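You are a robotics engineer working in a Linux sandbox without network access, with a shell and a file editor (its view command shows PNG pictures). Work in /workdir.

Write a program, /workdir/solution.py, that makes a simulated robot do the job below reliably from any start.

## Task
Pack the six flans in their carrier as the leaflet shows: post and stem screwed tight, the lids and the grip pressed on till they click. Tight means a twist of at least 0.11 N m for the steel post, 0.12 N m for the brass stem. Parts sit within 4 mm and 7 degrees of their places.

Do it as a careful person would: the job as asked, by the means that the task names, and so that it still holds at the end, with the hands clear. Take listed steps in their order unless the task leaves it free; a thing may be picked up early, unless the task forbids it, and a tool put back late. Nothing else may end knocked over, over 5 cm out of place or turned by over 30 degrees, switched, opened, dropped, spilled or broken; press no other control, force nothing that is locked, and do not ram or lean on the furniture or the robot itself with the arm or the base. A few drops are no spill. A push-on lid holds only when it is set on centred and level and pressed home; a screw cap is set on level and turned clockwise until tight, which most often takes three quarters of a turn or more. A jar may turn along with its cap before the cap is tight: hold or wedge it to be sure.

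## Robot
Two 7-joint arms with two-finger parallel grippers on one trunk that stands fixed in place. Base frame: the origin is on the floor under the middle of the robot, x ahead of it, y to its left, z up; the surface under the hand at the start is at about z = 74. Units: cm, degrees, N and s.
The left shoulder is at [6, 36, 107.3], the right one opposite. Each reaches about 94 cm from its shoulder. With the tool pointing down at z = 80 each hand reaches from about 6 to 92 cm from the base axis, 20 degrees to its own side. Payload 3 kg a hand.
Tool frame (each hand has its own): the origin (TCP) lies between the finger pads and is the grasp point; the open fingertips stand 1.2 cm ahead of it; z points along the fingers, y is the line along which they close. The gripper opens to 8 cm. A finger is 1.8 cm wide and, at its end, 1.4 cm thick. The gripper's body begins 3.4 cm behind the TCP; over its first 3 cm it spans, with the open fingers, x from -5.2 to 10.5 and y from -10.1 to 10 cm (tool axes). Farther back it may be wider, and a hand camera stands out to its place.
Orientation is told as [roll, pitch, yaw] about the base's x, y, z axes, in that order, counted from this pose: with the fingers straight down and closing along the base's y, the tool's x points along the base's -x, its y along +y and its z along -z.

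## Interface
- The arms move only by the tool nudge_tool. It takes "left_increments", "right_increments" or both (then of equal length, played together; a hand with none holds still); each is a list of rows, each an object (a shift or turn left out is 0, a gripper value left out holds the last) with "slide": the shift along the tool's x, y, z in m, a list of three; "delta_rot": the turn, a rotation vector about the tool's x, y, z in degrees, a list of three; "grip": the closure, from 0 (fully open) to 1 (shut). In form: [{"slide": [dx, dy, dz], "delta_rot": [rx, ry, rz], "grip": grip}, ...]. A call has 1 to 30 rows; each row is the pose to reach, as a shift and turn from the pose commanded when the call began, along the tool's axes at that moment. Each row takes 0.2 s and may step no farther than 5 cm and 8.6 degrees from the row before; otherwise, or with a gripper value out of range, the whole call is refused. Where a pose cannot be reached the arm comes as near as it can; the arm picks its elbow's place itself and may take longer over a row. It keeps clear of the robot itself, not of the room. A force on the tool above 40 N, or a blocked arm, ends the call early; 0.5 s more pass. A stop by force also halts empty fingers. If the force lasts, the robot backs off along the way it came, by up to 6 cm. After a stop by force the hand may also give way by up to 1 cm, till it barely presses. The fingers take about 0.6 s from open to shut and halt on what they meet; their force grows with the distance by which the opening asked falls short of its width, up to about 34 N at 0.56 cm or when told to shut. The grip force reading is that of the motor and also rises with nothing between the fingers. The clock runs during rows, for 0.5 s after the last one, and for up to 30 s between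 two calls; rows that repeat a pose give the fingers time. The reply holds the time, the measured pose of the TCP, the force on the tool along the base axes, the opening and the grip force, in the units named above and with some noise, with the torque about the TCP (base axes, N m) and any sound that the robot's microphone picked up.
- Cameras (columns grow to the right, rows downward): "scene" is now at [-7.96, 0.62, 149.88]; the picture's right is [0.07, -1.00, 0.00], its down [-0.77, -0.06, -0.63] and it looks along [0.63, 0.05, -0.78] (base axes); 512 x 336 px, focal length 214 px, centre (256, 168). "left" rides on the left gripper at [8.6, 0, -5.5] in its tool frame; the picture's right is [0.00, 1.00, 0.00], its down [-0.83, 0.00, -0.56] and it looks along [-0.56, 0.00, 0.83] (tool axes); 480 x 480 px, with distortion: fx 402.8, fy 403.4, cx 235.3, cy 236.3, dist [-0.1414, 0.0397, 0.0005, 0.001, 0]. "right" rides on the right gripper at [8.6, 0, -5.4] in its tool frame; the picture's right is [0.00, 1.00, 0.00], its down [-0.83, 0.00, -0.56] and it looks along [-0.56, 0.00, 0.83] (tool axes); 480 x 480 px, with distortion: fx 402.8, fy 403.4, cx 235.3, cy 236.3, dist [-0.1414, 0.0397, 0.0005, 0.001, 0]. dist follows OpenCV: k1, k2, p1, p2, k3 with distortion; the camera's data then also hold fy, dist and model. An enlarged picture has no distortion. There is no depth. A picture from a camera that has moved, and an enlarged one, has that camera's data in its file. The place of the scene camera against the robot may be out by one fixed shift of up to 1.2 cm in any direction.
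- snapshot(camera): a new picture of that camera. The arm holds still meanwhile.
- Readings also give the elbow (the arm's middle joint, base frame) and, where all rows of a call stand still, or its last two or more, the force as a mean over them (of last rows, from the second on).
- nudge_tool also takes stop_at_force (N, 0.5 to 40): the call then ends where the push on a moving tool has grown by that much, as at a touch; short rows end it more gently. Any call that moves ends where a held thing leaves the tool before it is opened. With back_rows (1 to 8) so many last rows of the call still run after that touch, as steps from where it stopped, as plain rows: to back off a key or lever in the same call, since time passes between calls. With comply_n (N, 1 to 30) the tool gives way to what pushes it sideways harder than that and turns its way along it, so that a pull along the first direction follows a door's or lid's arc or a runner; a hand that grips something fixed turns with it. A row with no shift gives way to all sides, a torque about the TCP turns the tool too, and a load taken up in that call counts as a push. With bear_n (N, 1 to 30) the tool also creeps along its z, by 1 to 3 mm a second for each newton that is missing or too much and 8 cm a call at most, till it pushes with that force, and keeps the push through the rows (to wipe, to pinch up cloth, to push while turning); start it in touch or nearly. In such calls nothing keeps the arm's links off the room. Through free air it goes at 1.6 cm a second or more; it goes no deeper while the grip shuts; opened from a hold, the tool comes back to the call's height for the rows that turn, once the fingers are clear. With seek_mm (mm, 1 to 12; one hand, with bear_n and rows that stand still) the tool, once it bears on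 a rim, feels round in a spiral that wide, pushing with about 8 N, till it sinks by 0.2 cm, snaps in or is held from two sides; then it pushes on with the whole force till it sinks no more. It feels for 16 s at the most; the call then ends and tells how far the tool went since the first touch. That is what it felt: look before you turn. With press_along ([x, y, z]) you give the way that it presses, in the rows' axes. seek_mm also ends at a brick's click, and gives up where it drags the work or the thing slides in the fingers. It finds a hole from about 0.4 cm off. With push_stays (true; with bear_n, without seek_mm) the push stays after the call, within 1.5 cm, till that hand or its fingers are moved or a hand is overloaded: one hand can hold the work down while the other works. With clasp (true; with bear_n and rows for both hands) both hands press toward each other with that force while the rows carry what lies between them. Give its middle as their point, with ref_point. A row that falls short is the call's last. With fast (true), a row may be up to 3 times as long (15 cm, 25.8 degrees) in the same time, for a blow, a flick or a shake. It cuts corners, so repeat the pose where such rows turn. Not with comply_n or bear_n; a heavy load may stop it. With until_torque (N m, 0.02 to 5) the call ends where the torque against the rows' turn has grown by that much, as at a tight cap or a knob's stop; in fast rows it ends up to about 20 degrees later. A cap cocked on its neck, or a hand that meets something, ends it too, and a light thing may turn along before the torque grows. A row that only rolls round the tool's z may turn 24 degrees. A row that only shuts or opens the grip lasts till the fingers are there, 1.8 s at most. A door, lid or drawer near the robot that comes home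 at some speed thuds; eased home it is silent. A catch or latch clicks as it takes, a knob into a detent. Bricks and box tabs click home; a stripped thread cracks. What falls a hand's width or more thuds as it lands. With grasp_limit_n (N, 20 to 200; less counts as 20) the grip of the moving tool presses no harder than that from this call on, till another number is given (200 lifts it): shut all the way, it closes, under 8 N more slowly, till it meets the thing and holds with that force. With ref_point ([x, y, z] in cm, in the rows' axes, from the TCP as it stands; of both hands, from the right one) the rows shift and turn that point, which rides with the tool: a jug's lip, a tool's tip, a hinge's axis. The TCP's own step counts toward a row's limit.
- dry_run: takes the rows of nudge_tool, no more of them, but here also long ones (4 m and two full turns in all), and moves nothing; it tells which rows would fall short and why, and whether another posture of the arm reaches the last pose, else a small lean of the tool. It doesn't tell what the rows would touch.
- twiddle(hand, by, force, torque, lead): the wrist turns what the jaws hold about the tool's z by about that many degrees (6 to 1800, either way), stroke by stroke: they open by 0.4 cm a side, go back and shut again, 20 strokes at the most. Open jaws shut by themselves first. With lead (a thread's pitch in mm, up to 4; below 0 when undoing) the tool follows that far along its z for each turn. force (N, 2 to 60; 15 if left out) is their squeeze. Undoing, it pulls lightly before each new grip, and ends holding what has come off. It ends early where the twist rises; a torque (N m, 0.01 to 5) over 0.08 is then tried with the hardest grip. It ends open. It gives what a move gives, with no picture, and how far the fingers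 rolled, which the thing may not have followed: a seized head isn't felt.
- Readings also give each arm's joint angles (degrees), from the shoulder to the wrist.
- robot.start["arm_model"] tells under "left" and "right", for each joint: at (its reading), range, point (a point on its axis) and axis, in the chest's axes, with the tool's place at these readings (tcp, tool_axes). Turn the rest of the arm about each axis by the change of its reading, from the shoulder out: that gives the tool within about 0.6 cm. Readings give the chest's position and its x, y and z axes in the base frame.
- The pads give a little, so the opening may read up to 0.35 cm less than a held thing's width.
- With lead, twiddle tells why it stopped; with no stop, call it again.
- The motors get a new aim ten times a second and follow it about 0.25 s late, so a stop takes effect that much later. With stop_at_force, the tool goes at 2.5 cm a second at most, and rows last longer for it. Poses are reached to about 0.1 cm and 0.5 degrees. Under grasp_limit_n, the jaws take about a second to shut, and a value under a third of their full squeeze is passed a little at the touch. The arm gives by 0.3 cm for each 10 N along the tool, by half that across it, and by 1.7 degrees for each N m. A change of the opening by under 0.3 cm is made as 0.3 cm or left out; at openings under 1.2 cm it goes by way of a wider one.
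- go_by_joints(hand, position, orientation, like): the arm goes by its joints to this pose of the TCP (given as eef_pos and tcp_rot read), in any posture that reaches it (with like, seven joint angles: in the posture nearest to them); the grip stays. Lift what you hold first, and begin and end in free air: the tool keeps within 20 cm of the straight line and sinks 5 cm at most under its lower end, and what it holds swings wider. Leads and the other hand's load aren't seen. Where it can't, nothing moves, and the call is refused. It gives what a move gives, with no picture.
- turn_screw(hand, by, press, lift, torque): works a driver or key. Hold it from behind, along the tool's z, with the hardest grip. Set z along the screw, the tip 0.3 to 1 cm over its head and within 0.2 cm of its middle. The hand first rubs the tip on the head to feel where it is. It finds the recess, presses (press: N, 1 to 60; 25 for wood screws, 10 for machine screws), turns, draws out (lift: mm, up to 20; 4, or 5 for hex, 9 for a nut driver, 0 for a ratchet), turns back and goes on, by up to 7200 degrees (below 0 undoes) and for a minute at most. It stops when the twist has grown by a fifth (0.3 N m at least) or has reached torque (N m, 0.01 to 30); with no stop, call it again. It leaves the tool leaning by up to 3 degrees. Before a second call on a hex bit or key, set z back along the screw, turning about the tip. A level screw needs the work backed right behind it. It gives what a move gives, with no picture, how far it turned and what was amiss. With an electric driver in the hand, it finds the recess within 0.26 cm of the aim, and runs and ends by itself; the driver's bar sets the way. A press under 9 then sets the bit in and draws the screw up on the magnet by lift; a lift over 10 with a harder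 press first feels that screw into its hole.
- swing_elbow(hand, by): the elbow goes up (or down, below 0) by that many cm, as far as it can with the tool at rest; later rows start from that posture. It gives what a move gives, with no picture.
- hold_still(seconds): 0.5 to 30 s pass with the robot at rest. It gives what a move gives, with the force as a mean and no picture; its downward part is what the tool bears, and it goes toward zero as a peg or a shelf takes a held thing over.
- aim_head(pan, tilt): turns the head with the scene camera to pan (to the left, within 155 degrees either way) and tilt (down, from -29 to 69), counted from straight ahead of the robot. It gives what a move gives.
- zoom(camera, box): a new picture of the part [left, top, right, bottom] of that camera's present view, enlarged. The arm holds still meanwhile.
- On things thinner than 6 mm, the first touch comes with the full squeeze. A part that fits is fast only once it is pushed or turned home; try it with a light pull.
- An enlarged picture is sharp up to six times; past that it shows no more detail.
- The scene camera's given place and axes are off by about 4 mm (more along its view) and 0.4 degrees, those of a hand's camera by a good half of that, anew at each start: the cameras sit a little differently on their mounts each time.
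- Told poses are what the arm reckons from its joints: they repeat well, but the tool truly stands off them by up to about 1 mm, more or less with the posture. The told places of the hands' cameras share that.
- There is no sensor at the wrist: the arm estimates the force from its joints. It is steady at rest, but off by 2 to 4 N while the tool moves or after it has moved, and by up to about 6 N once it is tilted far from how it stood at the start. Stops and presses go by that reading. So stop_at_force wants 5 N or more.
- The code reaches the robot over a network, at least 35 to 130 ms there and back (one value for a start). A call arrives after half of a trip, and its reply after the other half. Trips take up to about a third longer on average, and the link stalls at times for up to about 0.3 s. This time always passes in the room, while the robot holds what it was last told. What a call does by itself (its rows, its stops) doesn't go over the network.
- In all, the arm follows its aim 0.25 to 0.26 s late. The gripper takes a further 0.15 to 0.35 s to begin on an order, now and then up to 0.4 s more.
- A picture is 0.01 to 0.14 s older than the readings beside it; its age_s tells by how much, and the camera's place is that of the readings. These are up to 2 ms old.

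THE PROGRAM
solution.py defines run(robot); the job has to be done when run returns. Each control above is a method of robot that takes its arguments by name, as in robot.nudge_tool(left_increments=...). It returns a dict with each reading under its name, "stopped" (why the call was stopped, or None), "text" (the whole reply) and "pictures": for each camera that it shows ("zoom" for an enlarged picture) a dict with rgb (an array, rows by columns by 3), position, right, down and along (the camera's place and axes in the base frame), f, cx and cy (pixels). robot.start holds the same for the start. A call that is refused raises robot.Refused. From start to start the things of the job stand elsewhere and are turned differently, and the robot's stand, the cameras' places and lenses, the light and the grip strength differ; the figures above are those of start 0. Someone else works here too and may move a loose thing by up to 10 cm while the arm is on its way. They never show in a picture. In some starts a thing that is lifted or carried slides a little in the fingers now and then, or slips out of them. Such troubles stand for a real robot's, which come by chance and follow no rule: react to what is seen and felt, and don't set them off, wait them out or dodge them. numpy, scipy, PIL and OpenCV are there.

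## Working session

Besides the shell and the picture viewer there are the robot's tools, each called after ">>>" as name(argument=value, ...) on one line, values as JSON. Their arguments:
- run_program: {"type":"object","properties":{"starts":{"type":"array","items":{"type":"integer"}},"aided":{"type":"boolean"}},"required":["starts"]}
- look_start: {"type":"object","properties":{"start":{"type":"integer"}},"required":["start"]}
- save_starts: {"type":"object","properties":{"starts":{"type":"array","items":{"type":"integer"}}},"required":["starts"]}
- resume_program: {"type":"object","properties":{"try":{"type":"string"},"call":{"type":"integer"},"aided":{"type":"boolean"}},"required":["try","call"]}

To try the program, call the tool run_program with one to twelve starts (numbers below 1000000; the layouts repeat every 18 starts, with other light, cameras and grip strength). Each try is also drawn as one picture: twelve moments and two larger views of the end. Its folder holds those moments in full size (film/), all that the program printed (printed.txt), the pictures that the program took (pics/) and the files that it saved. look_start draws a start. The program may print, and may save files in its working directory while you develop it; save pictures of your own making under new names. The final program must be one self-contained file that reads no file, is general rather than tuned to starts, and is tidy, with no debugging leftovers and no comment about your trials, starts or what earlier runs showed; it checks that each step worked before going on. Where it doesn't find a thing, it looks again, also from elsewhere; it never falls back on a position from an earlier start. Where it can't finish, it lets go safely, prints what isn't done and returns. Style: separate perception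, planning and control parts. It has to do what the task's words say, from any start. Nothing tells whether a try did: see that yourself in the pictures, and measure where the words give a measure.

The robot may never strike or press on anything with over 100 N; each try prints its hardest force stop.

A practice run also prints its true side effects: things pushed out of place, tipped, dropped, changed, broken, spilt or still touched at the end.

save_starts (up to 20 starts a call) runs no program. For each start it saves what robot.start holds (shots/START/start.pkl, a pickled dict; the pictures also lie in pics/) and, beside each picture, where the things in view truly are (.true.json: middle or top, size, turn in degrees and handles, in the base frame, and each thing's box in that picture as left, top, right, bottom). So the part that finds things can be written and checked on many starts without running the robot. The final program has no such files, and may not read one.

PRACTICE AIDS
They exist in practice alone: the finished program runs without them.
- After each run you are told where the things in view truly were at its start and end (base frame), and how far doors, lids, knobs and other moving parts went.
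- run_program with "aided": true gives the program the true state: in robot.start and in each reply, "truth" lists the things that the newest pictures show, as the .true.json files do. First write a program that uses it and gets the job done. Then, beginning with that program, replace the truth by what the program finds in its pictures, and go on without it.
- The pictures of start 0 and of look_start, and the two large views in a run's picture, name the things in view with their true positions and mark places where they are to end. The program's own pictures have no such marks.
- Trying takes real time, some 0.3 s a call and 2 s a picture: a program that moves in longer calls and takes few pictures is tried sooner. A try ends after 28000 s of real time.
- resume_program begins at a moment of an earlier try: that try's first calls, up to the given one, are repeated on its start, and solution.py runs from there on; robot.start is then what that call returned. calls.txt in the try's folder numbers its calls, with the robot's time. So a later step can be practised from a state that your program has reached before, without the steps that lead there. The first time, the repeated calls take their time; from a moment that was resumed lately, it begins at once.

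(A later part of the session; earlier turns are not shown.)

```bash
cd /workdir && cat src/d_plan.py
```

```text
# ---------------------------------------------------------------------------
# Planning
# ---------------------------------------------------------------------------
# A hand's frame lies at the TCP with z up through the wrist, y along the
# closing of the fingers and the camera on its -x side.

SIDES = {"left": 1, "right": -1}
CAMERA = np.array([-8.6, 0.0, 5.5])
WRIST = 20.7
WRIST_OFFSET = 8.8
WRIST_RADIUS = 5.0
WRIST_REACH = (23.5, 71.0)
WRIST_TURN = 140.0
CROSSING = 32.0
STANDOFF = 7.0
RELEASE = 1.3
ROOM = 3.0
PITCH_RANGE = (-35, 85)
PITCHES = (0, -4, 4, -8, 8, -13, 13, -19, 19, -26, 26)


@dataclass
class Load:
    """A part in the fingers, its width there, its pose in the hand's frame, and where it can be put back."""
    part: Part
    width: float
    hold: Pose
    source: Pose


def shoulder(side):
    return np.array([6.0, 36.0 * SIDES[side], 107.3])


def rest_pose(side):
    return Pose.upright((45.0, 52.0 * SIDES[side]), 103.0)


def unwinding_pose(side):
    place = np.array([62.0, 20.0 * SIDES[side], 110.0])
    return hand_pose(place, middle_yaw(side, place))


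def middle_yaw(side, place):
    """The hand's yaw over a place when its last joint is in the middle of its range."""
    return bearing(place - shoulder(side)) - 45 * SIDES[side]


def hand_pose(place, yaw, pitch=0.0):
    return Pose(np.array(place, float), turn(yaw * UP) @ turn([0, pitch, 0]))


def stance(side, pose):
    """A hand pose as x, y, z, yaw, pitch, the yaw counted the way that the wrist can turn."""
    middle = middle_yaw(side, pose.origin)
    return np.r_[pose.origin, middle + wrap(pose.yaw - middle), pose.pitch]


def moved_to(side, pose, place):
    """The hand at another place, with the same yaw and pitch."""
    return hand_pose(place, *stance(side, pose)[3:])


def straight_path(side, start, goal, pace):
    """Hand poses from start to goal, at most pace (cm) and 8 degrees apart."""
    first, last = stance(side, start), stance(side, goal)
    change = last - first
    count = int(np.ceil(max(np.linalg.norm(change[:3]) / pace, np.linalg.norm(change[3:]) / 7.5, 1)))
    return [hand_pose(s[:3], s[3], s[4]) for s in np.linspace(first, last, count + 1)[1:]]


def overreach(side, pose):
    """By how much the wrist would be too far from the shoulder, or too near."""
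    axis = pose.axes[:, 2]
    arm = pose.origin + WRIST * axis - shoulder(side)
    length = np.hypot(np.linalg.norm(np.cross(arm, axis)) - WRIST_OFFSET, arm @ axis)
    return max(WRIST_REACH[0] - length, length - WRIST_REACH[1], 0.0)


def wrist_turn(side, pose):
    return abs(wrap(pose.yaw - middle_yaw(side, pose.origin)))


def crossing(side, pose):
    """How far a pose lies on the other arm's side."""
    return max(0.0, -SIDES[side] * pose.origin[1])


def wrist_bend(side, pose):
    """The axis about which the wrist is bent when the elbow is up. It shrinks as the wrist straightens."""
    forearm = 0.6 * (pose.apply(WRIST * UP) - shoulder(side)) - 24 * UP
    return np.cross(pose.axes[:, 2], forearm / np.linalg.norm(forearm))


def wrist_joints(side, pose):
    """The middles of the bulky joints behind the hand."""
    axis, across = pose.axes[:, 2], wrist_bend(side, pose)
    across /= np.linalg.norm(across) + 1e-9
    hinge = WRIST_OFFSET * np.cross(axis, across) + np.outer([-8, 0, 8], across)
    return pose.apply(WRIST * UP) + np.vstack([4 * axis, hinge])


def strain(side, pose):
    """Zero where the arm can take this pose; otherwise it grows with the shortfall."""
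    bend = wrist_bend(side, pose) @ heading(bearing(pose.origin - shoulder(side)) + 90)
    return (overreach(side, pose) + max(0.0, wrist_turn(side, pose) - WRIST_TURN) + 10 * max(0.0, 0.12 - bend)
            + max(0.0, crossing(side, pose) - CROSSING))


def drawn_in(side, pose):
    """The pose, moved toward the shoulder as far as it takes to reach it."""
    inward = heading(bearing(shoulder(side) - pose.origin))
    return min((pose.shifted(by * inward) for by in range(12)), key=lambda near: overreach(side, near))


def finger_points(opening, sides=(-1, 1)):
    return np.vstack([lattice([-0.9, 0, 0.9], np.outer(sides, opening / 2 + np.array(spread)).ravel(), [z])
                      for z, spread in ((-1.2, (0, 1.4)), (0.9, (0, 1.4)), (2.1, (1.2, 2.7)), (3.3, (2.5, 4.2)))])


def hand_points(opening, load=None):
    """Points on the fingers, the gripper, its camera, the wrist and the load."""
    palm = lattice(np.linspace(-2.7, 2.7, 5), np.linspace(-10.2, 10.2, 19), [3.4])
    body = lattice([-2.7, 2.7], np.linspace(-10.2, 10.2, 11), [5.7, 8.0])
    box = lattice([5.2], [-3, 0, 3], [4.5, 8.0])
    camera = lattice([-5.0, -8.0, -11.7], [-1.5, 1.5], [4.7, 9.0])
    points = [finger_points(opening), palm, body, box, camera, turned((4.8, 12.0), (5.0, 20.0), sides=12)]
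    return np.vstack(points + ([load.hold.apply(load.part.body)] if load else []))


def sweep(side, points, poses):
    """The balls (x, y, z, radius) that these points of a hand, and its wrist, fill at these poses."""
    radii = np.append(np.zeros(len(points)), np.full(4, WRIST_RADIUS))
    return np.vstack([np.column_stack([np.vstack([pose.apply(points), wrist_joints(side, pose)]), radii])
                      for pose in poses])


def crowding(obstacles, balls):
    """A cost that grows as the balls come near the obstacles."""
    gaps = obstacles.gaps(balls[:, :3], balls[:, 3])
    return float(sum(weight * np.sum(np.maximum(wanted - gaps, 0) ** 2)
                     for wanted, weight in ((ROOM, 1), (1.2, 25), (0.2, 1000))))


def backed_off(pose, distance):
    return pose.shifted(distance * pose.axes[:, 2])


def standoff(part):
    """How far from its grasp the hand sees the whole part."""
    return STANDOFF + (4.0 if part is TIER else 0.0)


def grasp_poses(thing, pitch):
    """(cost, hand pose) for the grasps that a thing offers to a hand with this pitch."""
    part = thing.part
    heights = {part.grasp + 0.8 * np.sin(np.radians(abs(pitch))): 0.0}
    if part is MOULD:
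        heights[part.height + 0.3] = 6.0
    yaws = HUB_FLATS if part is TIER else np.arange(0, 360, part.symmetry)
    return [(cost, hand_pose(thing.pose.origin + height * UP, thing.pose.yaw + yaw, pitch))
            for height, cost in heights.items() for yaw in yaws]


def best_grasp(world, thing, side, home=None):
    """The cost and the pose of that hand's best way to take a thing that is to go home."""
    part = thing.part
    obstacles, points = world.obstacles(without=thing), hand_points(part.opening)
    best = (np.inf, None)
    for pitch in PITCHES[:1] if part in SCREWED else PITCHES:
        effort = 0.4 * abs(pitch) + 0.2 * crossing(side, thing.pose)
        if crossing(side, thing.pose) > CROSSING or best[0] < effort + 1:
            break
        if home and all(strain(side, pose) for _, pose in grasp_poses(Thing(part, home), pitch)):
            continue
        for cost, pose in grasp_poses(thing, pitch):
            cost += effort + (wrist_turn(side, pose) / 100) ** 2
            way = [backed_off(pose, share * standoff(part)) for share in (0.0, 0.5, 1.0)]
            if cost < best[0] and not any(strain(side, step) for step in way):
                cost += crowding(obstacles, sweep(side, points, way))
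                if cost < best[0]:
                    best = (cost, pose)
    return best


def choose_grasp(world, things, home, busy_side):
    """Which of these things to take, with which hand and in which pose.

    Easy ones go first, so do those on the side of their home and those that the growing carrier would shut in.
    """
    options = []
    for thing in things:
        distance = apart(thing.pose.origin, world.base.origin)
        urgency = max(0.0, 22 - distance) + (distance - apart(thing.pose.origin, home.origin) if home else 0.0)
        for side in SIDES:
            cost, pose = best_grasp(world, thing, side, home)
            options.append((cost + 2 * (side != busy_side) - urgency, thing, side, pose))
    cost, thing, side, pose = min(options, key=lambda option: option[0])
    return thing, side, pose if cost < 200 else None


def centred_hold(hand, thing):
    """A thing's pose in the hand's frame, once the fingers have centred it."""
    hold = hand.inverse() @ thing.pose
    return Pose(hold.origin * [1, 0, 1], hold.axes)


def choose_slot(world, busy_side):
    """The open slot that is nearest to the thing that is best taken next."""
    slots = world.open_slots()
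    things = world.things(slots[0].part)
    if len(slots) == 1 or not things:
        return slots[0]
    thing = choose_grasp(world, things, None, busy_side)[0]
    return min(slots, key=lambda slot: apart(world.home(slot).origin, thing.pose.origin))


def fallen_grip(thing):
    """The height and the width at which a fallen thing is taken."""
    part = thing.part
    return part.waist if part.waist and thing.pose.tilt > 60 else (part.grasp, part.width)


def setting_hold(part, hold, pitch, points):
    """The hold by which to set a part down with this pitch, and how far it drops for the hand to stay clear.

    It is the hold of an upright foot under the part's lowest point.
    """
    hand = hand_pose(np.zeros(3), 0, pitch)
    lowest = (hand @ hold).apply(part.body)[:, 2].min()
    drop = max(0.0, lowest + 0.4 - hand.apply(points)[:, 2].min())
    return hand.inverse() @ Pose.upright((hand @ hold).origin, lowest - drop), drop


def righted_hold(thing, grasp, points):
    """A cost for how badly the hand can stand a thing on the table, and the hold by which it does so.

    A thing that would topple again is laid on its side, to be taken anew in the open.
    """
    part, hold = thing.part, grasp.inverse() @ thing.pose
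    upright = -np.degrees(np.arctan2(hold.axes[0, 2], hold.axes[2, 2]))
    tipping = np.degrees(np.arctan2(part.radius, part.height / 2))
    options = [(np.inf, hold)]
    for aim, most, effort in ((upright, 1.0, 0.0), (upright - 90 * np.sign(upright), np.inf, 110.0)):
        for pitch in np.linspace(np.clip(aim, *PITCH_RANGE), 0, 18):
            lean = abs(aim - pitch) / tipping
            if lean > most:
                break
            righted, drop = setting_hold(part, hold, pitch, points)
            options.append((effort + 40 * lean ** 2 + 1500 * drop / tipping, righted))
            if not drop:
                break
    return min(options, key=lambda option: option[0])


def righting_grasps(thing, points):
    """(cost, hand pose, hold) for ways to take a fallen thing so that a turn of the wrist rights it."""
    axis = thing.pose.axes[:, 2]
    waist = thing.pose.apply(fallen_grip(thing)[0] * UP)
    for yaw in bearing(axis) + np.arange(0, 360, 15):
        roll = np.degrees(np.arcsin(abs(axis @ heading(yaw + 90))))
        for pitch in range(PITCH_RANGE[0], 61, 5) if roll < 10 else ():
            for shy in (0.0, 0.5, 0.9):
                grasp = backed_off(hand_pose(waist, yaw, pitch), shy)
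                cost, hold = righted_hold(thing, grasp, points)
                yield cost + roll + 0.15 * (abs(pitch) + hold.tilt) + 8 * shy, grasp, hold


def choose_righting(world, thing, opening):
    """With which hand and in which pose to take a fallen thing, and its hold once it is righted."""
    obstacles, points = world.obstacles(without=thing), hand_points(opening)
    best = (1000.0, None)
    for effort, grasp, hold in sorted(righting_grasps(thing, points), key=lambda option: option[0]):
        way = [backed_off(grasp, share * STANDOFF) for share in (0.0, 0.25, 0.5, 1.0)]
        for side in SIDES:
            cost = effort + (wrist_turn(side, grasp) / 70) ** 2 + 0.3 * crossing(side, grasp)
            if cost < best[0] and not any(strain(side, step) for step in way):
                cost += crowding(obstacles, sweep(side, points, way))
                if cost < best[0]:
                    best = (cost, side, grasp, hold)
    if not best[1]:
        raise Mishap(f"no hand can get at the fallen {thing.part.name}")
    print('Righting', round(best[0]), best[1], stance(best[1], best[2]).round(1), round(best[3].tilt))  #DBG
    return best[1:]


def will_be_shut_in(world, thing, packed):
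    """Whether a thing gets much harder to take once these slots are filled."""
    later = replace(world, packed=packed, tier=world.base.shifted(TIER_SLOT.offset))
    now, then = (min(best_grasp(state, thing, side)[0] for side in SIDES) for state in (world, later))
    return then > now + 10


def free_spot(world, side, hand, load):
    """A new place on the table for the load: with room around it, easy to reach and not far from the hand."""
    obstacles, span = world.obstacles(), load.part.radius + 7

    def effort(place):
        shortfall = overreach(side, Pose(place + 3 * UP)) + overreach(side, Pose(place + [6, 0, 12]))
        way = apart(place, hand.origin)
        return (2 * max(0.0, span - min(way, obstacles.room(place))) ** 2
                + 4 * max(0.0, 23 - apart(place, world.base.origin)) + 50 * shortfall + way / 2)

    best = (np.inf, None)
    for place in sorted(lattice(np.arange(36, 70, 3), SIDES[side] * np.arange(-10, 48, 3), [TABLE]), key=effort):
        cost = effort(place)
        if cost < best[0]:
            cost += best_placing(obstacles, side, hand, load, Pose(place))[0]
        if cost < best[0]:
            best = (cost, Pose(place))
    return best[1]


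def best_placing(obstacles, side, hand, load, home):
    """The cost and the yaw, counted from that of home, of the best way to set the load down there."""
    points = hand_points(load.width + RELEASE)

    def cost(yaw):
        pose = placing_pose(side, load, home, yaw)
        swing = abs(stance(side, pose)[3] - stance(side, hand)[3])
        twist = pose.tilt / 10 * (wrist_turn(side, pose) / 100) ** 2
        way = [pose, backed_off(pose, STANDOFF)]
        return (crowding(obstacles, sweep(side, points, way)) + 100 * max(strain(side, step) for step in way)
                + swing / 90 + twist)

    return min((cost(yaw), yaw) for yaw in range(0, 360, load.part.symmetry))


def placing_pose(side, load, home, yaw):
    pose = home @ Pose(np.zeros(3), turn(yaw * UP)) @ load.hold.inverse()
    return moved_to(side, pose, pose.origin)


def choose_viewpoints(world, place):
    """A hand, and poses from which its camera overlooks a place on the table from four sides."""
    place = np.array([place[0], place[1], TABLE])
    side = min(SIDES, key=lambda side: apart(place, shoulder(side)))
    obstacles, points = world.obstacles(), hand_points(8.0)

    def cost(pose, yaw):
        return (crowding(obstacles, sweep(side, points, [pose])) + 100 * strain(side, pose)
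                + apart(pose.origin, place - 8 * heading(yaw)) + abs(wrap(pose.yaw - yaw)) / 10)

    return side, [min((drawn_in(side, hand_pose(place - back * heading(yaw + by) + 26 * UP, yaw + by))
                       for back in (8, 4, 0, -4) for by in (0, -15, 15, -30, 30)), key=lambda pose: cost(pose, yaw))
                  for yaw in middle_yaw(side, place) + np.array([-130, -45, 45, 130])]


def holder_viewpoint(side, holder):
    """A pose from which the hand's camera sees the holder broadside."""
    poses = [holder @ hand_pose([0, -1.5 * way, 14.0], 90 * way) for way in (1, -1)]
    return drawn_in(side, min(poses, key=lambda pose: abs(pose.yaw) + 10 * strain(side, drawn_in(side, pose))))


def clear_height(obstacles, points, pose):
    """The pose, raised as far as it takes to leave room under the points."""
    for _ in range(30):
        if obstacles.clearance(pose.apply(points)) >= ROOM:
            break
        pose = pose.shifted(0.5 * UP)
    return pose


def path_through(side, corners, pace):
    """Hand poses from the first corner on. The others come twice, so that the arm doesn't cut them."""
    return [pose for a, b in zip(corners, corners[1:]) for pose in (a, *straight_path(side, a, b, pace))][1:]


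def level_routes(side, start, goal, gates):
    """Corners of level ways: straight or bent, and reaching the goal directly or from one of these sides."""
    first, last = stance(side, start), stance(side, goal)
    first[2] = last[2] = max(start.z, goal.z)
    for ending in [[last]] + [[last + np.r_[11 * heading(gate), 0, 0], last] for gate in gates]:
        sideways = np.r_[heading(bearing(ending[0] - first) + 90), 0, 0]
        for bend in (0, -7, 7, -14, 14, -22, 22):
            detour = [(first + ending[0]) / 2 + bend * sideways] if bend else []
            yield [hand_pose(s[:3], s[3], s[4]) for s in (first, *detour, *ending)]


def choose_route(obstacles, points, side, start, goal, load):
    """The corners of a level way from over the start to over the goal, at a height with room and within reach.

    A load is carried over bare table, where it would do no harm if it fell, rather than over things.
    """
    options = []
    for corners in level_routes(side, start, goal, range(0, 360, 30) if load else ()):
        way = corners[:1] + path_through(side, corners, 2.5)
        effort = 0.3 * len(way)
        if load:
            effort += 2 * sum(obstacles.room(pose.origin) < load.part.radius + 1.5 for pose in way)
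        options.append((effort, corners, way))
    best = (np.inf, None)
    for effort, corners, way in sorted(options, key=lambda option: option[0])[:30]:
        swept = sweep(side, points, way)
        for rise in sorted(range(-int(abs(start.z - goal.z)), 25), key=abs):
            cost = effort + 0.25 * abs(rise) + 20 * max(overreach(side, pose.shifted(rise * UP)) for pose in way)
            if cost < best[0]:
                cost += 3 * crowding(obstacles, swept + [0, 0, rise, 0])
            if cost < best[0]:
                best = (cost, [corner.shifted(rise * UP) for corner in corners])
            if effort + 0.25 * abs(rise) >= best[0]:
                break
    return best[1]
```

```bash
cd /workdir && cat src/e_ctrl.py
```

```text
# ---------------------------------------------------------------------------
# Control
# ---------------------------------------------------------------------------

TO_TOOL = np.array([-1.0, 1.0, -1.0])   # from the hand's frame to the robot's tool frame
EASY_POSTURE = [0, 15, 0, 110, 0, 55, -45]
FINGERTIP = 1.2
THREAD_PITCH_MM = 1.25
TIGHT = 0.22
PRESSES = (12, 17, 22, 26, 30)


class Cameras:
    """Takes pictures, each with the correction found for its camera."""

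    def __init__(self, robot):
        self.robot = robot
        self.corrections = {name: np.zeros(6) for name in ("scene", *SIDES)}

    def aim(self, pan, tilt):
        self.robot.aim_head(pan=pan, tilt=tilt)

    def look(self, camera):
        return View(self.robot.snapshot(camera=camera)["pictures"][camera], self.corrections[camera])

    def enlarge(self, wide, points):
        """An enlarged scene picture of the part of the wide one that shows these points."""
        pixels = np.clip(wide.project(points), 0, wide.size)
        box = [int(value) for value in (*pixels.min(axis=0), *pixels.max(axis=0))]
        return View(self.robot.zoom(camera="scene", box=box)["pictures"]["zoom"], self.corrections["scene"])


class Arm:
    """One arm with its gripper. Both arms share the newest readings."""

    def __init__(self, robot, side, readings):
        self.robot, self.side, self.readings = robot, side, readings
        self.load = None
        self.clicked = False    # whether a click was heard since the load was taken

    @property
    def pose(self):
        axes = Rotation.from_euler("xyz", self.readings[f"{self.side}_tcp_rot"], degrees=True).as_matrix()
        return Pose(np.array(self.readings[f"{self.side}_eef_pos"], float), axes)

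    @property
    def opening(self):
        return self.readings[f"{self.side}_gripper_width"]

    @property
    def elbow_inset(self):
        """How far the elbow stands from the shoulder toward the head."""
        return SIDES[self.side] * (shoulder(self.side)[1] - self.readings[f"{self.side}_elbow"][1])

    @property
    def wound(self):
        """Whether the shoulder has come near the end of its turn."""
        return abs(self.readings[f"{self.side}_joint angles"][0]) > 110

    @property
    def points(self):
        return hand_points(self.opening, self.load)

    def grips(self, width):
        return abs(self.opening - width) < 0.25 + 0.12 * width

    def command(self, control, **arguments):
        try:
            reply = control(**arguments)
        except self.robot.Refused as refusal:
            raise Mishap(f"the {self.side} arm refused a move: {refusal}") from refusal
        self.readings.update(reply)
        self.clicked |= bool(re.search(r"heard.*(snap|click)", reply["text"]))
        if self.load and not self.clicked and ("left the tool" in reply["text"] or not self.grips(self.load.width)):
            name, self.load = self.load.part.name, None
            raise Slip(f"the {name} slipped out of the fingers")
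        return reply

    def send(self, rows, **options):
        return self.command(self.robot.nudge_tool, **{f"{self.side}_increments": rows}, **options)

    def move(self, corners, pace, **options):
        """Moves straight from pose to pose. Returns why it was stopped, or None."""
        way, stopped = path_through(self.side, [self.pose, *corners], pace), None
        while way and not stopped:
            way[:1] = straight_path(self.side, self.pose, way[0], pace)
            steps = [self.pose.inverse() @ pose for pose in way[:30]]
            rows = [{"slide": (TO_TOOL * step.origin / 100).tolist(),
                     "delta_rot": (TO_TOOL * Rotation.from_matrix(step.axes).as_rotvec(degrees=True)).tolist()}
                    for step in steps]
            stopped = self.send(rows, **options)["stopped"]
            way = way[30:] if self.miss(way[:30][-1]) < 0.8 else []
        return stopped

    def miss(self, goal):
        """How far the fingers, or a point 7 cm from them, are from where the goal has them."""
        marks = np.vstack([np.zeros(3), np.diag([7.0, 7.0, -7.0])])
        return float(np.linalg.norm(self.pose.apply(marks) - goal.apply(marks), axis=1).max())

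    def reach(self, goal, pace=4.0, within=0.5, by_way_of=()):
        """Goes to a pose through free air."""
        for corners in (by_way_of, (), ()):
            if self.miss(goal) <= within:
                return
            stopped = self.move([*corners, goal], pace)
            if stopped:
                raise Mishap(f"the {self.side} arm was stopped: {stopped}")
            if self.miss(goal) > within + 1.2:
                break
        if self.miss(goal) > within + 0.5:
            raise Shortfall(f"the {self.side} arm fell short of its aim")

    def unwind(self):
        """Brings the arm, high over the table, into a posture far from the ends of its joints."""
        pose = unwinding_pose(self.side)
        self.rise_to(pose.z)
        self.command(self.robot.go_by_joints, hand=self.side, position=pose.origin.tolist(),
                     orientation=[0, 0, pose.yaw], like=EASY_POSTURE)

    def rise_to(self, z):
        if z > self.pose.z + 0.3:
            self.move([self.pose.at_height(z)], pace=2.0)

    def feel_toward(self, goal, pace, force=5.0):
        """Moves slowly toward a pose. Returns whether it met something on the way."""
        return bool(self.move([goal], pace, stop_at_force=force))

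    def touch_down(self, goal):
        """Lowers the hand till it bears on something. Returns how far above the goal that is.

        The force reading is rough, so an early stop is only believed if it comes again.
        """
        for _ in range(2):
            if self.pose.z > goal.z + 0.35:
                self.feel_toward(goal.shifted(-0.7 * UP), 0.2)
        return self.pose.z - goal.z

    def set_opening(self, opening):
        self.load = None
        if abs(self.opening - opening) > 0.25:
            self.send([{"grip": float(np.clip(1 - opening / 8, 0, 1))}])

    def straddle(self, part, grasp):
        """Lowers the open fingers round a part."""
        if self.feel_toward(grasp, 0.5, force=6.0) and self.miss(grasp) > 0.4:
            raise Mishap(f"the fingers met something on their way to the {part.name}")

    def pinch(self, part, width):
        self.clicked = False
        self.send([{"grip": 1.0}], grasp_limit_n=part.squeeze)
        if not self.grips(width):
            raise Mishap(f"the fingers missed the {part.name}")

    def press(self, force, **options):
        """Pushes straight down with this force."""
        if self.pose.tilt > 3:
            options["press_along"] = (TO_TOOL * (-UP @ self.pose.axes)).tolist()
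        self.send([{}] * 6, bear_n=force, **options)

    def press_home(self):
        """Pushes harder and harder till the load clicks. Returns whether it did."""
        for force in PRESSES:
            if not self.clicked:
                self.press(force, comply_n=2)
        return self.clicked

    def screw_down(self):
        """Turns what is between the fingers clockwise and lets go. Returns whether it came tight."""
        self.load = None
        for _ in range(3):
            stopped = self.command(self.robot.twiddle, hand=self.side, by=1800, force=20,
                                   torque=TIGHT, lead=THREAD_PITCH_MM)["stopped"]
            if stopped:
                return "torque asked" in stopped
        return False


class Hands:
    """Both arms: one works while the other rests out of its way."""

    def __init__(self, robot, world):
        readings = dict(robot.start)
        self.world = world
        self.arms = {side: Arm(robot, side, readings) for side in SIDES}
        self.arm = self.arms["left"]

    def spread(self):
        for side, arm in self.arms.items():
            arm.reach(rest_pose(side))

    def travel(self, goal, within=0.5):
        """Takes the working hand to a pose, past the things on the table."""
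        try:
            self.follow_route(goal, within)
            cramped = self.arm.wound and not self.arm.load
        except Shortfall:
            print('Shortfall')  #DBG
            cramped = True
        if cramped:
            print('Unwind')  #DBG
            self.arm.unwind()
            self.follow_route(goal, within)

    def follow_route(self, goal, within):
        arm = self.arm
        if arm.miss(goal) > within:
            route = choose_route(self.world.obstacles(), arm.points, arm.side, arm.pose, goal, arm.load)
            arm.reach(goal, within=within, by_way_of=route)

    def rest(self):
        self.travel(rest_pose(self.arm.side))

    def withdraw(self):
        """Rests both arms so that the head can see the table."""
        self.rest()
        for side, arm in self.arms.items():
            if arm.elbow_inset > 7:
                self.use(side).unwind()
                self.rest()

    def use(self, side):
        if side != self.arm.side:
            self.rest()
            self.arm = self.arms[side]
        return self.arm
```

```bash
cd /workdir && cat src/f_job.py
```

```text
# ---------------------------------------------------------------------------
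# The job: looking
# ---------------------------------------------------------------------------

HEAD_AIMS = ((0, 48), (12, 44), (-12, 44), (0, 54))
QUARTERS = [Pose.upright((x, y), TABLE) for x in (41, 79) for y in (32, -32)]
PATCHES = lattice([32, 56, 80], [-55, -33, -11, 11, 33, 55], [TABLE])


class Scout:
    """Takes the cameras where they are needed and keeps the world up to date."""

    def __init__(self, robot, hands, world):
        self.cameras, self.hands, self.world = Cameras(robot), hands, world

    def get_bearings(self):
        """Calibrates all cameras on the base, and finds the parts."""
        self.hands.spread()
        self.sight_fixtures()
        for side in SIDES:
            self.calibrate_hand(side)
        self.hands.withdraw()
        base = self.world.base
        wide = self.sight_fixtures()
        shift = base.origin - self.world.base.origin
        if np.linalg.norm(shift) < 3.5:
            self.cameras.corrections["scene"][:3] += shift @ wide.axes
            self.world.base, self.world.leaflet = base, self.world.leaflet.shifted(shift)
        self.survey()
        self.search_table(self.world.base.origin)

    def sight_fixtures(self):
        cameras, world = self.cameras, self.world
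        for aim in HEAD_AIMS:
            cameras.aim(*aim)
            wide = cameras.look("scene")
            leaflet = find_leaflet(cameras.enlarge(wide, lattice([68, 104], [-45, 45], [TABLE, 102])))
            base = leaflet and find_base(cameras.enlarge(wide, lattice([32, 100], [-42, 42], [TABLE])), leaflet)
            if base:
                world.leaflet, world.base = leaflet, base
                return wide
        raise Mishap("the leaflet or the base is nowhere to be seen")

    def calibrate_hand(self, side):
        self.hands.use(side)
        for height in (14, 16, 18):
            pictures = [self.sight_bare_base(height, SIDES[side] * swing) for swing in (110, 0, -110)]
            correction = calibrate(pictures, self.world.base)
            if correction is not None:
                self.cameras.corrections[side] = correction
                self.sight_deck(height, self.hands.arm.pose)
                return
        raise Mishap(f"the {side} camera's pictures of the base don't agree")

    def sight_bare_base(self, height, swing):
        world, side = self.world, self.hands.arm.side
        for higher in (0, 0, 3, 6):
            over = world.base.origin + (height + higher) * UP
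            self.hands.travel(drawn_in(side, hand_pose(over, middle_yaw(side, over) + swing)))
            view = self.cameras.look(side)
            base = find_bare_base(view, world.base)
            if base:
                world.base = base
                if apart(base.origin, over) < 2.5:
                    return view.picture
        raise Mishap(f"the {side} camera doesn't show the base")

    def survey(self):
        """Finds the loose things anew, as far as the head can see them."""
        self.hands.withdraw()
        cameras, world = self.cameras, self.world
        wide = cameras.look("scene")
        world.loose = [thing for thing in world.loose if thing.fallen or thing.part in SCREWED
                       or not world.in_plain_sight(wide.position, thing.pose.origin + UP, 2.0)]
        find_missing(world, [(cameras.enlarge(wide, quarter.apply(lattice([-24, 24], [-38, 38], [0, 6]))),
                              quarter, (21, 34)) for quarter in QUARTERS])

    def search(self, places):
        """Looks for missing things with the hands' cameras, at one place after the other."""
        for place in places:
            if not any(self.world.missing(part) for part in PARTS):
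                return
            side, viewpoints = choose_viewpoints(self.world, place)
            arm, views = self.hands.use(side), []
            arm.set_opening(8.0)
            for viewpoint in viewpoints:
                self.hands.travel(viewpoint, within=1.5)
                views.append(self.cameras.look(side))
                for finger in (-1, 1):
                    views[-1].ignore(arm.pose.apply(finger_points(arm.opening, finger)))
            find_strays(views, self.world, place)

    def search_table(self, near):
        self.search(sorted(PATCHES, key=lambda patch: apart(patch, near) + 10 * (patch[1] * near[1] < 0)))

    def sight_deck(self, height, like=None):
        """Looks down on the carrier, with the hand turned like that, and notes where it stands."""
        world, arm = self.world, self.hands.arm
        if not like:
            middle = middle_yaw(arm.side, world.deck.origin)
            like = hand_pose(world.deck.origin, middle + np.clip(wrap(arm.pose.yaw - middle), -120, 120))
        for _ in range(4):
            over = moved_to(arm.side, like, world.deck.origin + height * UP)
            self.hands.travel(drawn_in(arm.side, clear_height(world.obstacles(), arm.points, over)))
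            view = self.cameras.look(arm.side)
            if arm.load:
                self.sight_load(view)
            deck = find_deck(view, world, tilt=2.0 if world.tier else 0.01)
            if not deck:
                height += 4
                continue
            world.set_deck(deck)
            if apart(deck.origin, over.origin) < 1.0:
                return view
        raise Mishap("the carrier isn't in view")

    def sight_thing(self, thing):
        """Notes where a loose thing stands now."""
        world = self.world
        pose = find_again(self.cameras.look(self.hands.arm.side), world, thing)
        if not pose:
            world.forget(thing)
            raise Mishap(f"the {thing.part.name} isn't where it was")
        if thing.part in world.racked:
            world.set_holder(pose @ thing.pose.inverse() @ world.holder)
        thing.pose = pose

    def still_stands(self, thing):
        """Whether a thing is under the open fingers, where it was seen last."""
        return shows_at(self.cameras.look(self.hands.arm.side), thing.part, thing.pose)

    def sight_load(self, view):
        """Notes how the load sits in the fingers. Returns how far it has slid."""
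        arm = self.hands.arm
        pose = arm.pose @ arm.load.hold
        slide = 0.0 if arm.load.part in SCREWED else find_slide(view, arm.load.part, pose)
        if slide > 0.3:
            print('Slide', round(slide, 2))  #DBG
            arm.load.hold = arm.pose.inverse() @ pose.shifted(-slide * UP)
        return slide

    def sight_seat(self):
        """From just over a slot, notes where the load and the carrier are. Returns whether that is settled."""
        world, arm = self.world, self.hands.arm
        view = self.cameras.look(arm.side)
        self.sight_load(view)
        if arm.load.part is TIER:
            return True
        view.ignore((arm.pose @ arm.load.hold).apply(arm.load.part.body))
        view.ignore(arm.pose.apply(finger_points(arm.opening)))
        deck = confirm_deck(view, world)
        if deck:
            world.set_deck(deck)
        return bool(deck)


# ---------------------------------------------------------------------------
# The job: packing
# ---------------------------------------------------------------------------

ATTEMPTS = 8
TIER_GIVE = 0.3     # how far the loose tier dips under a mould that is set down on it
TIER_SKEW = 1.5


class Packer:
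    """Takes the leaflet's steps one by one, and checks each of them."""

    def __init__(self, robot):
        self.world = World()
        self.hands = Hands(robot, self.world)
        self.scout = Scout(robot, self.hands, self.world)
        self.last_hold = None   # the side and pose of the hand that brought the last part

    @property
    def arm(self):
        return self.hands.arm

    def run(self):
        to_do = list(SLOTS)
        try:
            self.scout.get_bearings()
            while to_do:
                slot = choose_slot(self.world, self.arm.side)
                self.pack(slot)
                to_do.remove(slot)
            print("The six flans are packed.")
        except (Mishap, DeadEnd) as trouble:
            print(f"Giving up: {trouble}. Not done: {', '.join(slot.part.name for slot in to_do)}.")
        self.leave()

    def pack(self, slot):
        setback = None
        for _ in range(ATTEMPTS):
            try:
                if setback:
                    self.recover(slot, setback)
                if slot not in self.world.packed:
                    self.keep_grip_free(slot)
                    self.pick(slot.part, self.world.home(slot))
                    self.seat(slot)
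                self.check(slot)
                return
            except Mishap as mishap:
                print(f"Setback: {mishap}.")
                setback = mishap
        raise DeadEnd(f"the {slot.part.name} isn't in its place after {ATTEMPTS} attempts")

    # -- taking and putting down

    def pick(self, part, home=None):
        thing, grasp = self.approach(part, home)
        arm = self.arm
        arm.reach(backed_off(grasp, part.height - part.grasp + 2.0), pace=2.5, within=0.15)
        if part not in SCREWED and not self.scout.still_stands(thing):
            self.world.forget(thing)
            raise Mishap(f"the {part.name} isn't under the fingers")
        arm.straddle(part, grasp)
        self.world.take(thing)
        arm.pinch(part, part.width)
        arm.load = Load(part, part.width, centred_hold(arm.pose, thing), thing.pose)
        arm.reach(grasp.shifted(2.5 * UP), pace=1.0)
        if self.scout.sight_load(self.scout.cameras.look(arm.side)) > 0.5:
            raise Mishap(f"the {part.name} slid in the fingers")

    def approach(self, part, home):
        """Brings an open hand over such a part. Returns the thing and the grasp for it."""
        world = self.world
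        things = [thing for thing in world.things(part) if not thing.fallen]
        if not things:
            raise Mishap(f"no standing {part.name} is in sight")
        for _ in range(4):
            thing, side, grasp = choose_grasp(world, things, home, self.arm.side)
            if not grasp:
                raise Mishap(f"no hand can get at the {part.name}")
            things, before = [thing], thing.pose
            if part is TIER and side != self.arm.side:
                # The tier will hide the carrier from the hand that brings it.
                self.hands.use(side)
                self.scout.sight_deck(17.0)
            self.hands.use(side).set_opening(part.opening)
            self.hands.travel(holder_viewpoint(side, world.holder) if part in world.racked
                              else backed_off(grasp, standoff(part)))
            if part in world.racked or part not in SCREWED:
                self.scout.sight_thing(thing)
            if apart(thing.pose.origin, before.origin) < 1.2 and abs(wrap(thing.pose.yaw - before.yaw)) < 6:
                grasp = thing.pose @ before.inverse() @ grasp
                self.hands.travel(backed_off(grasp, standoff(part)), within=1.5)
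                return thing, grasp
        raise Mishap(f"the {part.name} doesn't stay put")

    def set_down(self, place):
        """Stands the load on the table or in the holder. Returns it as a loose thing."""
        world, arm, load, part = self.world, self.arm, self.arm.load, self.arm.load.part
        opening = min(load.width + 2.0, 8.0)
        _, yaw = best_placing(world.obstacles(), arm.side, arm.pose, load, place)
        goal = placing_pose(arm.side, load, place, yaw)
        if arm.miss(goal.at_height(arm.pose.z)) > 0.6 or arm.pose.z > goal.z + 3:
            self.hands.travel(goal.shifted(3.0 * UP), within=0.15)
        arm.touch_down(goal)
        thing = self.note_standing(part, Pose.upright((arm.pose @ load.hold).origin, place.z, place.yaw + yaw))
        arm.set_opening(opening)
        arm.move([backed_off(goal, part.height - part.grasp + 2.5 + goal.tilt / 20)], pace=2.0)
        return thing

    def note_standing(self, part, pose):
        world = self.world
        world.loose.append(Thing(part, pose))
        if part in SCREWED and apart(pose.origin, world.socket(part).origin) < 1.0:
            world.racked.append(part)
        return world.loose[-1]

    def stand_up(self, thing):
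        """Picks up a fallen thing, stands it on a free part of the table, and looks how it has come to rest."""
        world, part, width = self.world, thing.part, fallen_grip(thing)[1]
        opening = min(width + 2.4, 8.0)
        side, grasp, hold = choose_righting(world, thing, opening)
        arm = self.hands.use(side)
        arm.set_opening(opening)
        self.hands.travel(backed_off(grasp, STANDOFF), within=0.15)
        world.take(thing)
        load = Load(part, width, hold, thing.pose)
        load.source = free_spot(world, side, grasp, load)
        arm.straddle(part, grasp)
        arm.pinch(part, width)
        arm.load = load
        arm.reach(grasp.shifted(2.5 * UP), pace=1.0)
        world.forget(self.set_down(load.source))
        self.scout.search([load.source.origin])

    def stand_up_all(self):
        for _ in range(3):
            for thing in [thing for thing in self.world.loose if thing.fallen]:
                self.stand_up(thing)

    def keep_grip_free(self, slot):
        """Before a level is built, moves the grip aside if that level would shut it in."""
        world = self.world
        if slot is TIER_SLOT or not world.packed:
            built = SLOTS[:-1] if world.packed else SLOTS[:SLOTS.index(TIER_SLOT)]
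            if any(will_be_shut_in(world, grip, built) for grip in world.things(GRIP)):
                self.pick(GRIP)
                self.set_down(free_spot(world, self.arm.side, self.arm.pose, self.arm.load))

    # -- fitting

    def seat(self, slot):
        """Sets the load in its slot, makes it fast and lets go of it."""
        world, arm, part = self.world, self.arm, slot.part
        _, yaw = best_placing(world.obstacles(), arm.side, arm.pose, arm.load, world.home(slot))

        def goal(above=0.0):
            return placing_pose(arm.side, arm.load, world.home(slot), yaw).shifted(above * UP)

        def is_down():
            return arm.clicked or arm.pose.z < goal(part.gap - TIER_GIVE * (slot.on_tier and part is MOULD)).z

        self.last_hold = (arm.side, goal())
        self.hands.travel(goal(part.entry + 0.9))
        if not self.scout.sight_seat():
            print('Resight')  #DBG
            self.scout.sight_deck(13.0, goal())
            self.hands.travel(goal(part.entry + 0.9))
        arm.reach(goal(part.entry + 0.6), within=0.13)
        arm.feel_toward(goal(-0.6), 0.25)
        print(part.name, 'gap', round(arm.pose.z - goal().z, 2))  #DBG
        if not is_down():
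            arm.press(9, seek_mm=4)
            print('Seek', part.name, round(arm.pose.z - goal().z, 2))  #DBG
            if not is_down():
                raise Mishap(f"the {part.name} doesn't find its seat")
        if part in PRESSED and not arm.press_home():
            raise Mishap(f"the {part.name} didn't click")
        world.pack(slot)
        if part in SCREWED and arm.screw_down():
            world.tight.append(slot)
        self.let_go(slot)

    def let_go(self, slot):
        arm = self.arm
        self.last_hold = (arm.side, arm.pose)
        arm.set_opening(slot.part.width + RELEASE)
        arm.rise_to(self.world.home(slot).z + slot.part.height + 2.4)

    def take_hold(self, slot, proud=0.0):
        """Closes the fingers again on the part that was brought last, which stands so far above its place."""
        (side, like), part = self.last_hold, slot.part
        arm = self.hands.use(side)
        grasp = moved_to(side, like, self.world.home(slot).origin + (part.grasp + proud) * UP)
        arm.set_opening(part.opening)
        self.hands.travel(grasp.shifted((part.height - part.grasp + 2.4) * UP), within=0.15)
        arm.straddle(part, grasp)
        arm.pinch(part, part.width)

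    # -- checking

    def check(self, slot):
        if slot.part in SCREWED:
            self.check_screwed(slot)
        else:
            self.check_by_sight(slot)
        if slot is TIER_SLOT or any(later.part is STEM for later in self.world.open_slots()):
            self.line_up_tier(slot)

    def check_by_sight(self, slot):
        for height in (17.0, 21.0):
            view = self.scout.sight_deck(height)
            if shows_at(view, slot.part, self.world.home(slot)):
                return
        if slot.part is MOULD:
            self.world.packed.remove(slot)
        raise Mishap(f"the {slot.part.name} doesn't show in its place")

    def check_screwed(self, slot):
        """Touches the top of the post or stem to feel that it is down, and tightens it if need be."""
        world = self.world
        for _ in range(2):
            self.scout.sight_deck(17.0)
            arm = self.arm
            top = moved_to(arm.side, arm.pose, world.home(slot).origin + (slot.part.height + FINGERTIP) * UP)
            self.hands.travel(top.shifted(1.2 * UP))
            arm.set_opening(0.0)
            proud = arm.touch_down(top)
            print(slot.part.name, 'proud', round(proud, 2))  #DBG
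            arm.rise_to(top.z + 2.0)
            if proud < -0.5:
                world.packed.remove(slot)
                raise Mishap(f"the {slot.part.name} isn't on its thread")
            if proud < 0.35 and slot in world.tight:
                return
            print('Again', slot.part.name, round(proud, 2))  #DBG
            self.take_hold(slot, max(proud, 0.0))
            if self.arm.screw_down():
                world.tight.append(slot)
            self.let_go(slot)
        raise Mishap(f"the {slot.part.name} isn't screwed down tight")

    def line_up_tier(self, handle):
        """Turns the tier, by its hub or by a lid's knob, till its rings stand over those of the base."""
        world = self.world
        for _ in range(3):
            print('Skew' if abs(world.skew) > TIER_SKEW else 'skew', round(world.skew, 1))  #DBG
            if abs(world.skew) < TIER_SKEW:
                return
            self.take_hold(handle)
            post = Pose(world.tier.origin)
            back = post @ Pose.upright((0, 0), 0, -world.skew) @ post.inverse()
            self.arm.feel_toward(back @ self.arm.pose, 0.1, force=8.0)
            self.let_go(handle)
            self.scout.sight_deck(17.0)
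        if abs(world.skew) > 3 * TIER_SKEW:
            raise Mishap("the tier doesn't line up with the base")

    # -- setbacks

    def clear_hand(self):
        """Puts back what the hand holds, and lifts it clear."""
        arm = self.arm
        if arm.load:
            if apart(arm.pose.origin, arm.load.source.origin) > 2:
                arm.rise_to(arm.pose.z + arm.load.part.entry + 1.0)
            self.set_down(arm.load.source)
        arm.set_opening(float(np.clip(arm.opening + 1.2, 3.0, 8.0)))
        arm.rise_to(min(arm.pose.z + 7.0, rest_pose(arm.side).z))

    def recover(self, slot, setback):
        """Clears the hand, finds all things anew, and stands up those that have fallen."""
        self.clear_hand()
        here = self.arm.pose.origin
        self.scout.search([here])
        if isinstance(setback, Slip):
            self.follow_up_slip(slot, here)
        self.scout.survey()
        self.stand_up_all()
        self.scout.search_table(here)
        if slot not in self.world.packed and not self.world.things(slot.part):
            raise DeadEnd(f"no {slot.part.name} is to be found on the table")
        self.stand_up_all()
        self.scout.sight_deck(17.0)

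    def follow_up_slip(self, slot, here):
        """Notes a part that has dropped straight into its slot or socket. The next steps check on it."""
        world, part = self.world, slot.part
        fallen = next((thing for thing in world.things(part) if thing.fallen), None)
        if fallen and fallen.pose.tilt < 6 and part not in PRESSED:
            here = fallen.pose.origin
        elif fallen or part not in SCREWED or not world.missing(part):
            return
        if apart(here, world.home(slot).origin) < 0.6:
            world.pack(slot)
        elif part in SCREWED and apart(here, world.socket(part).origin) < 1.0:
            self.note_standing(part, world.socket(part))
        else:
            return
        world.loose = [thing for thing in world.loose if thing is not fallen]

    def leave(self):
        try:
            if self.world.base:
                self.clear_hand()
                self.hands.rest()
        except Mishap as mishap:
            print(f"The hand isn't back at rest: {mishap}.")


def run(robot):
    Packer(robot).run()
```

```bash
cd /workdir && cat dev/ed.py dev/t10.py dev/inject.py dev/log.py && ls runs | tail -30
```

```text
def sub(p,*pairs):
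    p='/workdir/'+p; s=open(p).read()
    for a,b in pairs:
        assert s.count(a)==1,(p,a,s.count(a))
        s=s.replace(a,b)
    open(p,'w').write(s)
def between(p,a,b,new):
    p='/workdir/'+p; s=open(p).read(); i=s.index(a); j=s.index(b,i+1) if b else len(s)
    open(p,'w').write(s[:i]+new+s[j:])
exec(open('dev/tf.py').read())
seen={}; sol.LEAST=0.5
def out(*a): print('   ',*a[2:],end=' ')
sol.print=out
for run,G in groups(sys.argv[1]):
    e=G[-1]; w0=world(e); V=None
    T={}
    for g in G:
        for t in g['truth']: T[(t['name'],tuple(np.round(np.array(t['centre'])/2)))]=t
    for p in PARTS.values():
        if len(sys.argv)>2 and p.name.split()[-1] not in sys.argv[2:]: continue
        if not w0.missing(p) or p in w0.racked: continue
        w=world(e)
        w.loose=[t for t in w.loose if not t.fallen or any(np.linalg.norm(t.pose.apply(t.part.height/2*UP)-q['centre'])<1.5 and q['name'].split()[-1]==t.part.name.split()[-1] for q in T.values())]
        known=[t.pose.apply(p.height/2*UP) for t in w.things(p)]+[w.home(s).apply(p.height/2*UP) for s in w.packed if s.part is p]
        C=[t for t in T.values() if t['name'].split()[-1]==p.name.split()[-1] and all(np.linalg.norm(k-t['centre'])>1.5 for k in known) and np.abs(np.subtract(t['centre'],e['place']))[:2].max()<17]
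        V=V or views_of(G); hide_behind_carrier(V,w); print(run[-2:],e['n'],p.name.split()[-1],end=''); t0=time.time()
        f=find_fallen(V,w,p,e['place'])
        c=f and f.pose.apply(p.height/2*UP); t=f and min(C,key=lambda t:np.linalg.norm(c-t['centre']),default=None)
        print('OK' if t and np.linalg.norm(c-t['centre'])<0.5 and abs(f.pose.tilt-t['tilt'])<8 else f"BAD {[(t['centre'],t['tilt']) for t in C]}", round(time.time()-t0))

# ---- practice only: let go of loads on the way, to exercise the recovery
_RATE = {MOULD: 0.2, LID: 0.2, POST: 0.5, TIER: 0.5, STEM: 0.5, GRIP: 0.6}
_send = Arm.send; _state = {}
def _send2(self, rows, **options):
    spy = self.robot
    if 'rng' not in _state: _state['rng'] = np.random.default_rng(_SEED + int(np.asarray(spy.start['pictures']['scene']['rgb']).sum())); _state['done'] = set()
    rng = _state['rng']; k = len(_jobs[-1].world.packed)
    names = [f.name for f in traceback.extract_stack()]
    if self.load and len(rows) > 5 and 'seat' in names and 'travel' in names and k not in _state['done']:
        _state['done'].add(k)
        if rng.random() < _RATE[self.load.part]:
            at = int(rng.integers(0, len(rows) - 1))
            if rng.random() < 0.75:
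                want = rng.uniform(4, 11); d = [apart(self.pose.apply(TO_TOOL * np.array(r['slide']) * 100), _jobs[-1].world.base.origin) for r in rows]
                at = max(0, int(np.argmin(np.abs(np.array(d) - want))) - 1)
            rows = [dict(r, grip=max(0.0, 1 - (self.opening + 1.0) / 8)) if i >= at else r for i, r in enumerate(rows[:at + 2])]
            name = self.load.part.name; self.load = None
            _send(self, rows, **options); spy.hold_still(seconds=1)
            t = min([t for t in spy.T if t['name'].split()[-1] == name.split()[-1]], key=lambda t: apart(t['centre'], self.pose.origin) - 20 * (t['tilt'] > 3), default=None)
            print('DROP', k, name, self.pose.origin.round(0), 'r', round(apart(self.pose.origin, _jobs[-1].world.base.origin)), '->', t and (t['centre'], t['tilt']))
            raise Slip('dropped')
    return _send(self, rows, **options)
Arm.send = _send2
_QUIET = True; _SEED = 1


# ---- development wrapper
import builtins, traceback, pickle as _pk, time as _time
_run = run; _QUIET = False
class _Spy:
    def __init__(s, robot):
        s._r = robot; s.start = robot.start; s.Refused = robot.Refused; s.n = 0; s.f = open('trace.txt', 'w'); s.log = []
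        s.T = robot.start.get('truth'); s.read = dict(robot.start); s.t = 0; s.rel = None; s.H = list(s.T or [])
    def __getattr__(s, name):
        fn = getattr(s._r, name)
        def call(**kw):
            r = fn(**kw); s.n += 1; s.read.update(r)
            side = kw.get('hand') or ('left' if 'left_increments' in kw else 'right' if 'right_increments' in kw else None)
            rows = kw.get(f'{side}_increments')
            opts = {k: (np.round(v, 2).tolist() if isinstance(v, list) else v) for k, v in kw.items() if 'increments' not in k and k != 'hand'}
            line = f"{s.n} t{s.read['time']} {name.replace('nudge_tool','n')} {opts or ''}"
            if side:
                g = lambda k: s.read[f'{side}_{k}']
                line += f" {side[0].upper()} {len(rows) if rows else ''}{'g' if rows and 'grip' in rows[0] else ''} p{g('eef_pos')} r{g('tcp_rot')} F{g('wrist_force')} w{g('gripper_width')}"
                extra = [l[:170] for l in r['text'].split('\n') if l.strip() and not l.startswith(('time', 'left_', 'right_', 'chest', 'head ', 'left joints', 'right joints'))]
                if extra: line += ' | ' + ' | '.join(extra)
            T = r.get('truth'); ev = ''
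            if T and s.T:
                held = None
                if side and s.read[f'{side}_grasp_force'] > 8:
                    H = Pose(np.array(g('eef_pos')), Rotation.from_euler('xyz', g('tcp_rot'), degrees=True).as_matrix())
                    t = min(T, key=lambda t: np.linalg.norm(H.apply([0, 0, -1.3]) - t['centre']))
                    rel = H.inverse().apply(t['centre'])
                    if np.linalg.norm(rel) < 4.5:
                        held = t; line += f" HELD {t['name'].split()[-1]} {rel.round(2)} tilt{t['tilt']}"
                        now = np.r_[rel, abs(t['tilt'] - H.tilt) / 10]
                        if s.rel is not None and np.abs(now - s.rel).max() > 0.22: ev += f" SLID {t['name']} {s.rel.round(2)} -> {now.round(2)}"
                        s.rel = now
                if side and held is None: s.rel = None
                for t in T:
                    same = [np.linalg.norm(np.subtract(t['centre'], o['centre'])) for o in s.H if o['name'] == t['name']]
                    if not same or min(same) > 0.05: s.H.append(t)
                    if t is not held and same and 0.7 < min(same) < 12 and (side or 0) and 'lid' not in t['name'] or t is not held and same and 0.7 < min(same) < 12 and side: ev += f" MOVED {t['name']} by>={min(same):.1f} to {t['centre']} yaw{t['yaw']} tilt{t['tilt']}"
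                s.T = T
            s.f.write(line + ev + '\n'); s.f.flush()
            if ev and not _QUIET: builtins.print(f"[{s.n} t{s.read['time']}]" + ev)
            if r.get('pictures'):
                job = _jobs[-1]
                s.log.append(dict(n=s.n, name=name, camera=kw.get('camera'), truth=T, pic=list(r['pictures'].values())[0], cor={k: v.copy() for k, v in job.scout.cameras.corrections.items()},
                    read={k: v for k, v in s.read.items() if k.startswith(('left_', 'right_'))}, stack=[f.name for f in traceback.extract_stack()[-7:-1]],
                    packed=[SLOTS.index(x) for x in job.world.packed], poses={k: (getattr(job.world, k).origin, getattr(job.world, k).axes) for k in ('leaflet', 'holder', 'base', 'tier') if getattr(job.world, k)},
                    loose=[(t.part.name, t.pose.origin, t.pose.axes, t.fallen) for t in job.world.loose], racked=[p.name for p in job.world.racked], place=_place[0],
                    load=job.arm.load and (job.arm.load.part.name, job.arm.load.hold.origin, job.arm.load.hold.axes), side=job.arm.side))
            return r
        return call
_jobs = []; _place = [None]; _cv = choose_viewpoints
def choose_viewpoints(world, place): _place[0] = np.array(place); return _cv(world, place)
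_init = Packer.__init__
def _init2(self, robot): _jobs.append(self); _init(self, robot)
Packer.__init__ = _init2
def run(robot):
    global print
    np.set_printoptions(suppress=True, precision=2, linewidth=200)
    spy = _Spy(robot)
    def print(*a):
        text = ' '.join(map(str, a)); spy.f.write('## ' + text + '\n'); spy.f.flush()
        if text[:1].isupper(): builtins.print(f'[{spy.n}]', text)
    try: _run(spy)
    except Exception: builtins.print(traceback.format_exc()[-900:])
    builtins.print('packed', len(_jobs[-1].world.packed), 'cpu', round(_time.process_time()))
    _pk.dump(spy.log, open('log.pkl', 'wb')); _pk.dump(spy.T, open('end.pkl', 'wb'))
014_start28
014_start33
014_start34
014_start35
014_start36
014_start37
014_start38
014_start39
014_start40
015_start21
015_start23
015_start26
015_start28
016_start21
016_start23
016_start26
016_start28
017_start21
018_start21
018_start23
018_start24
018_start27
018_start28
018_start34
019_start25
019_start29
019_start30
019_start33
019_start35
019_start36
```

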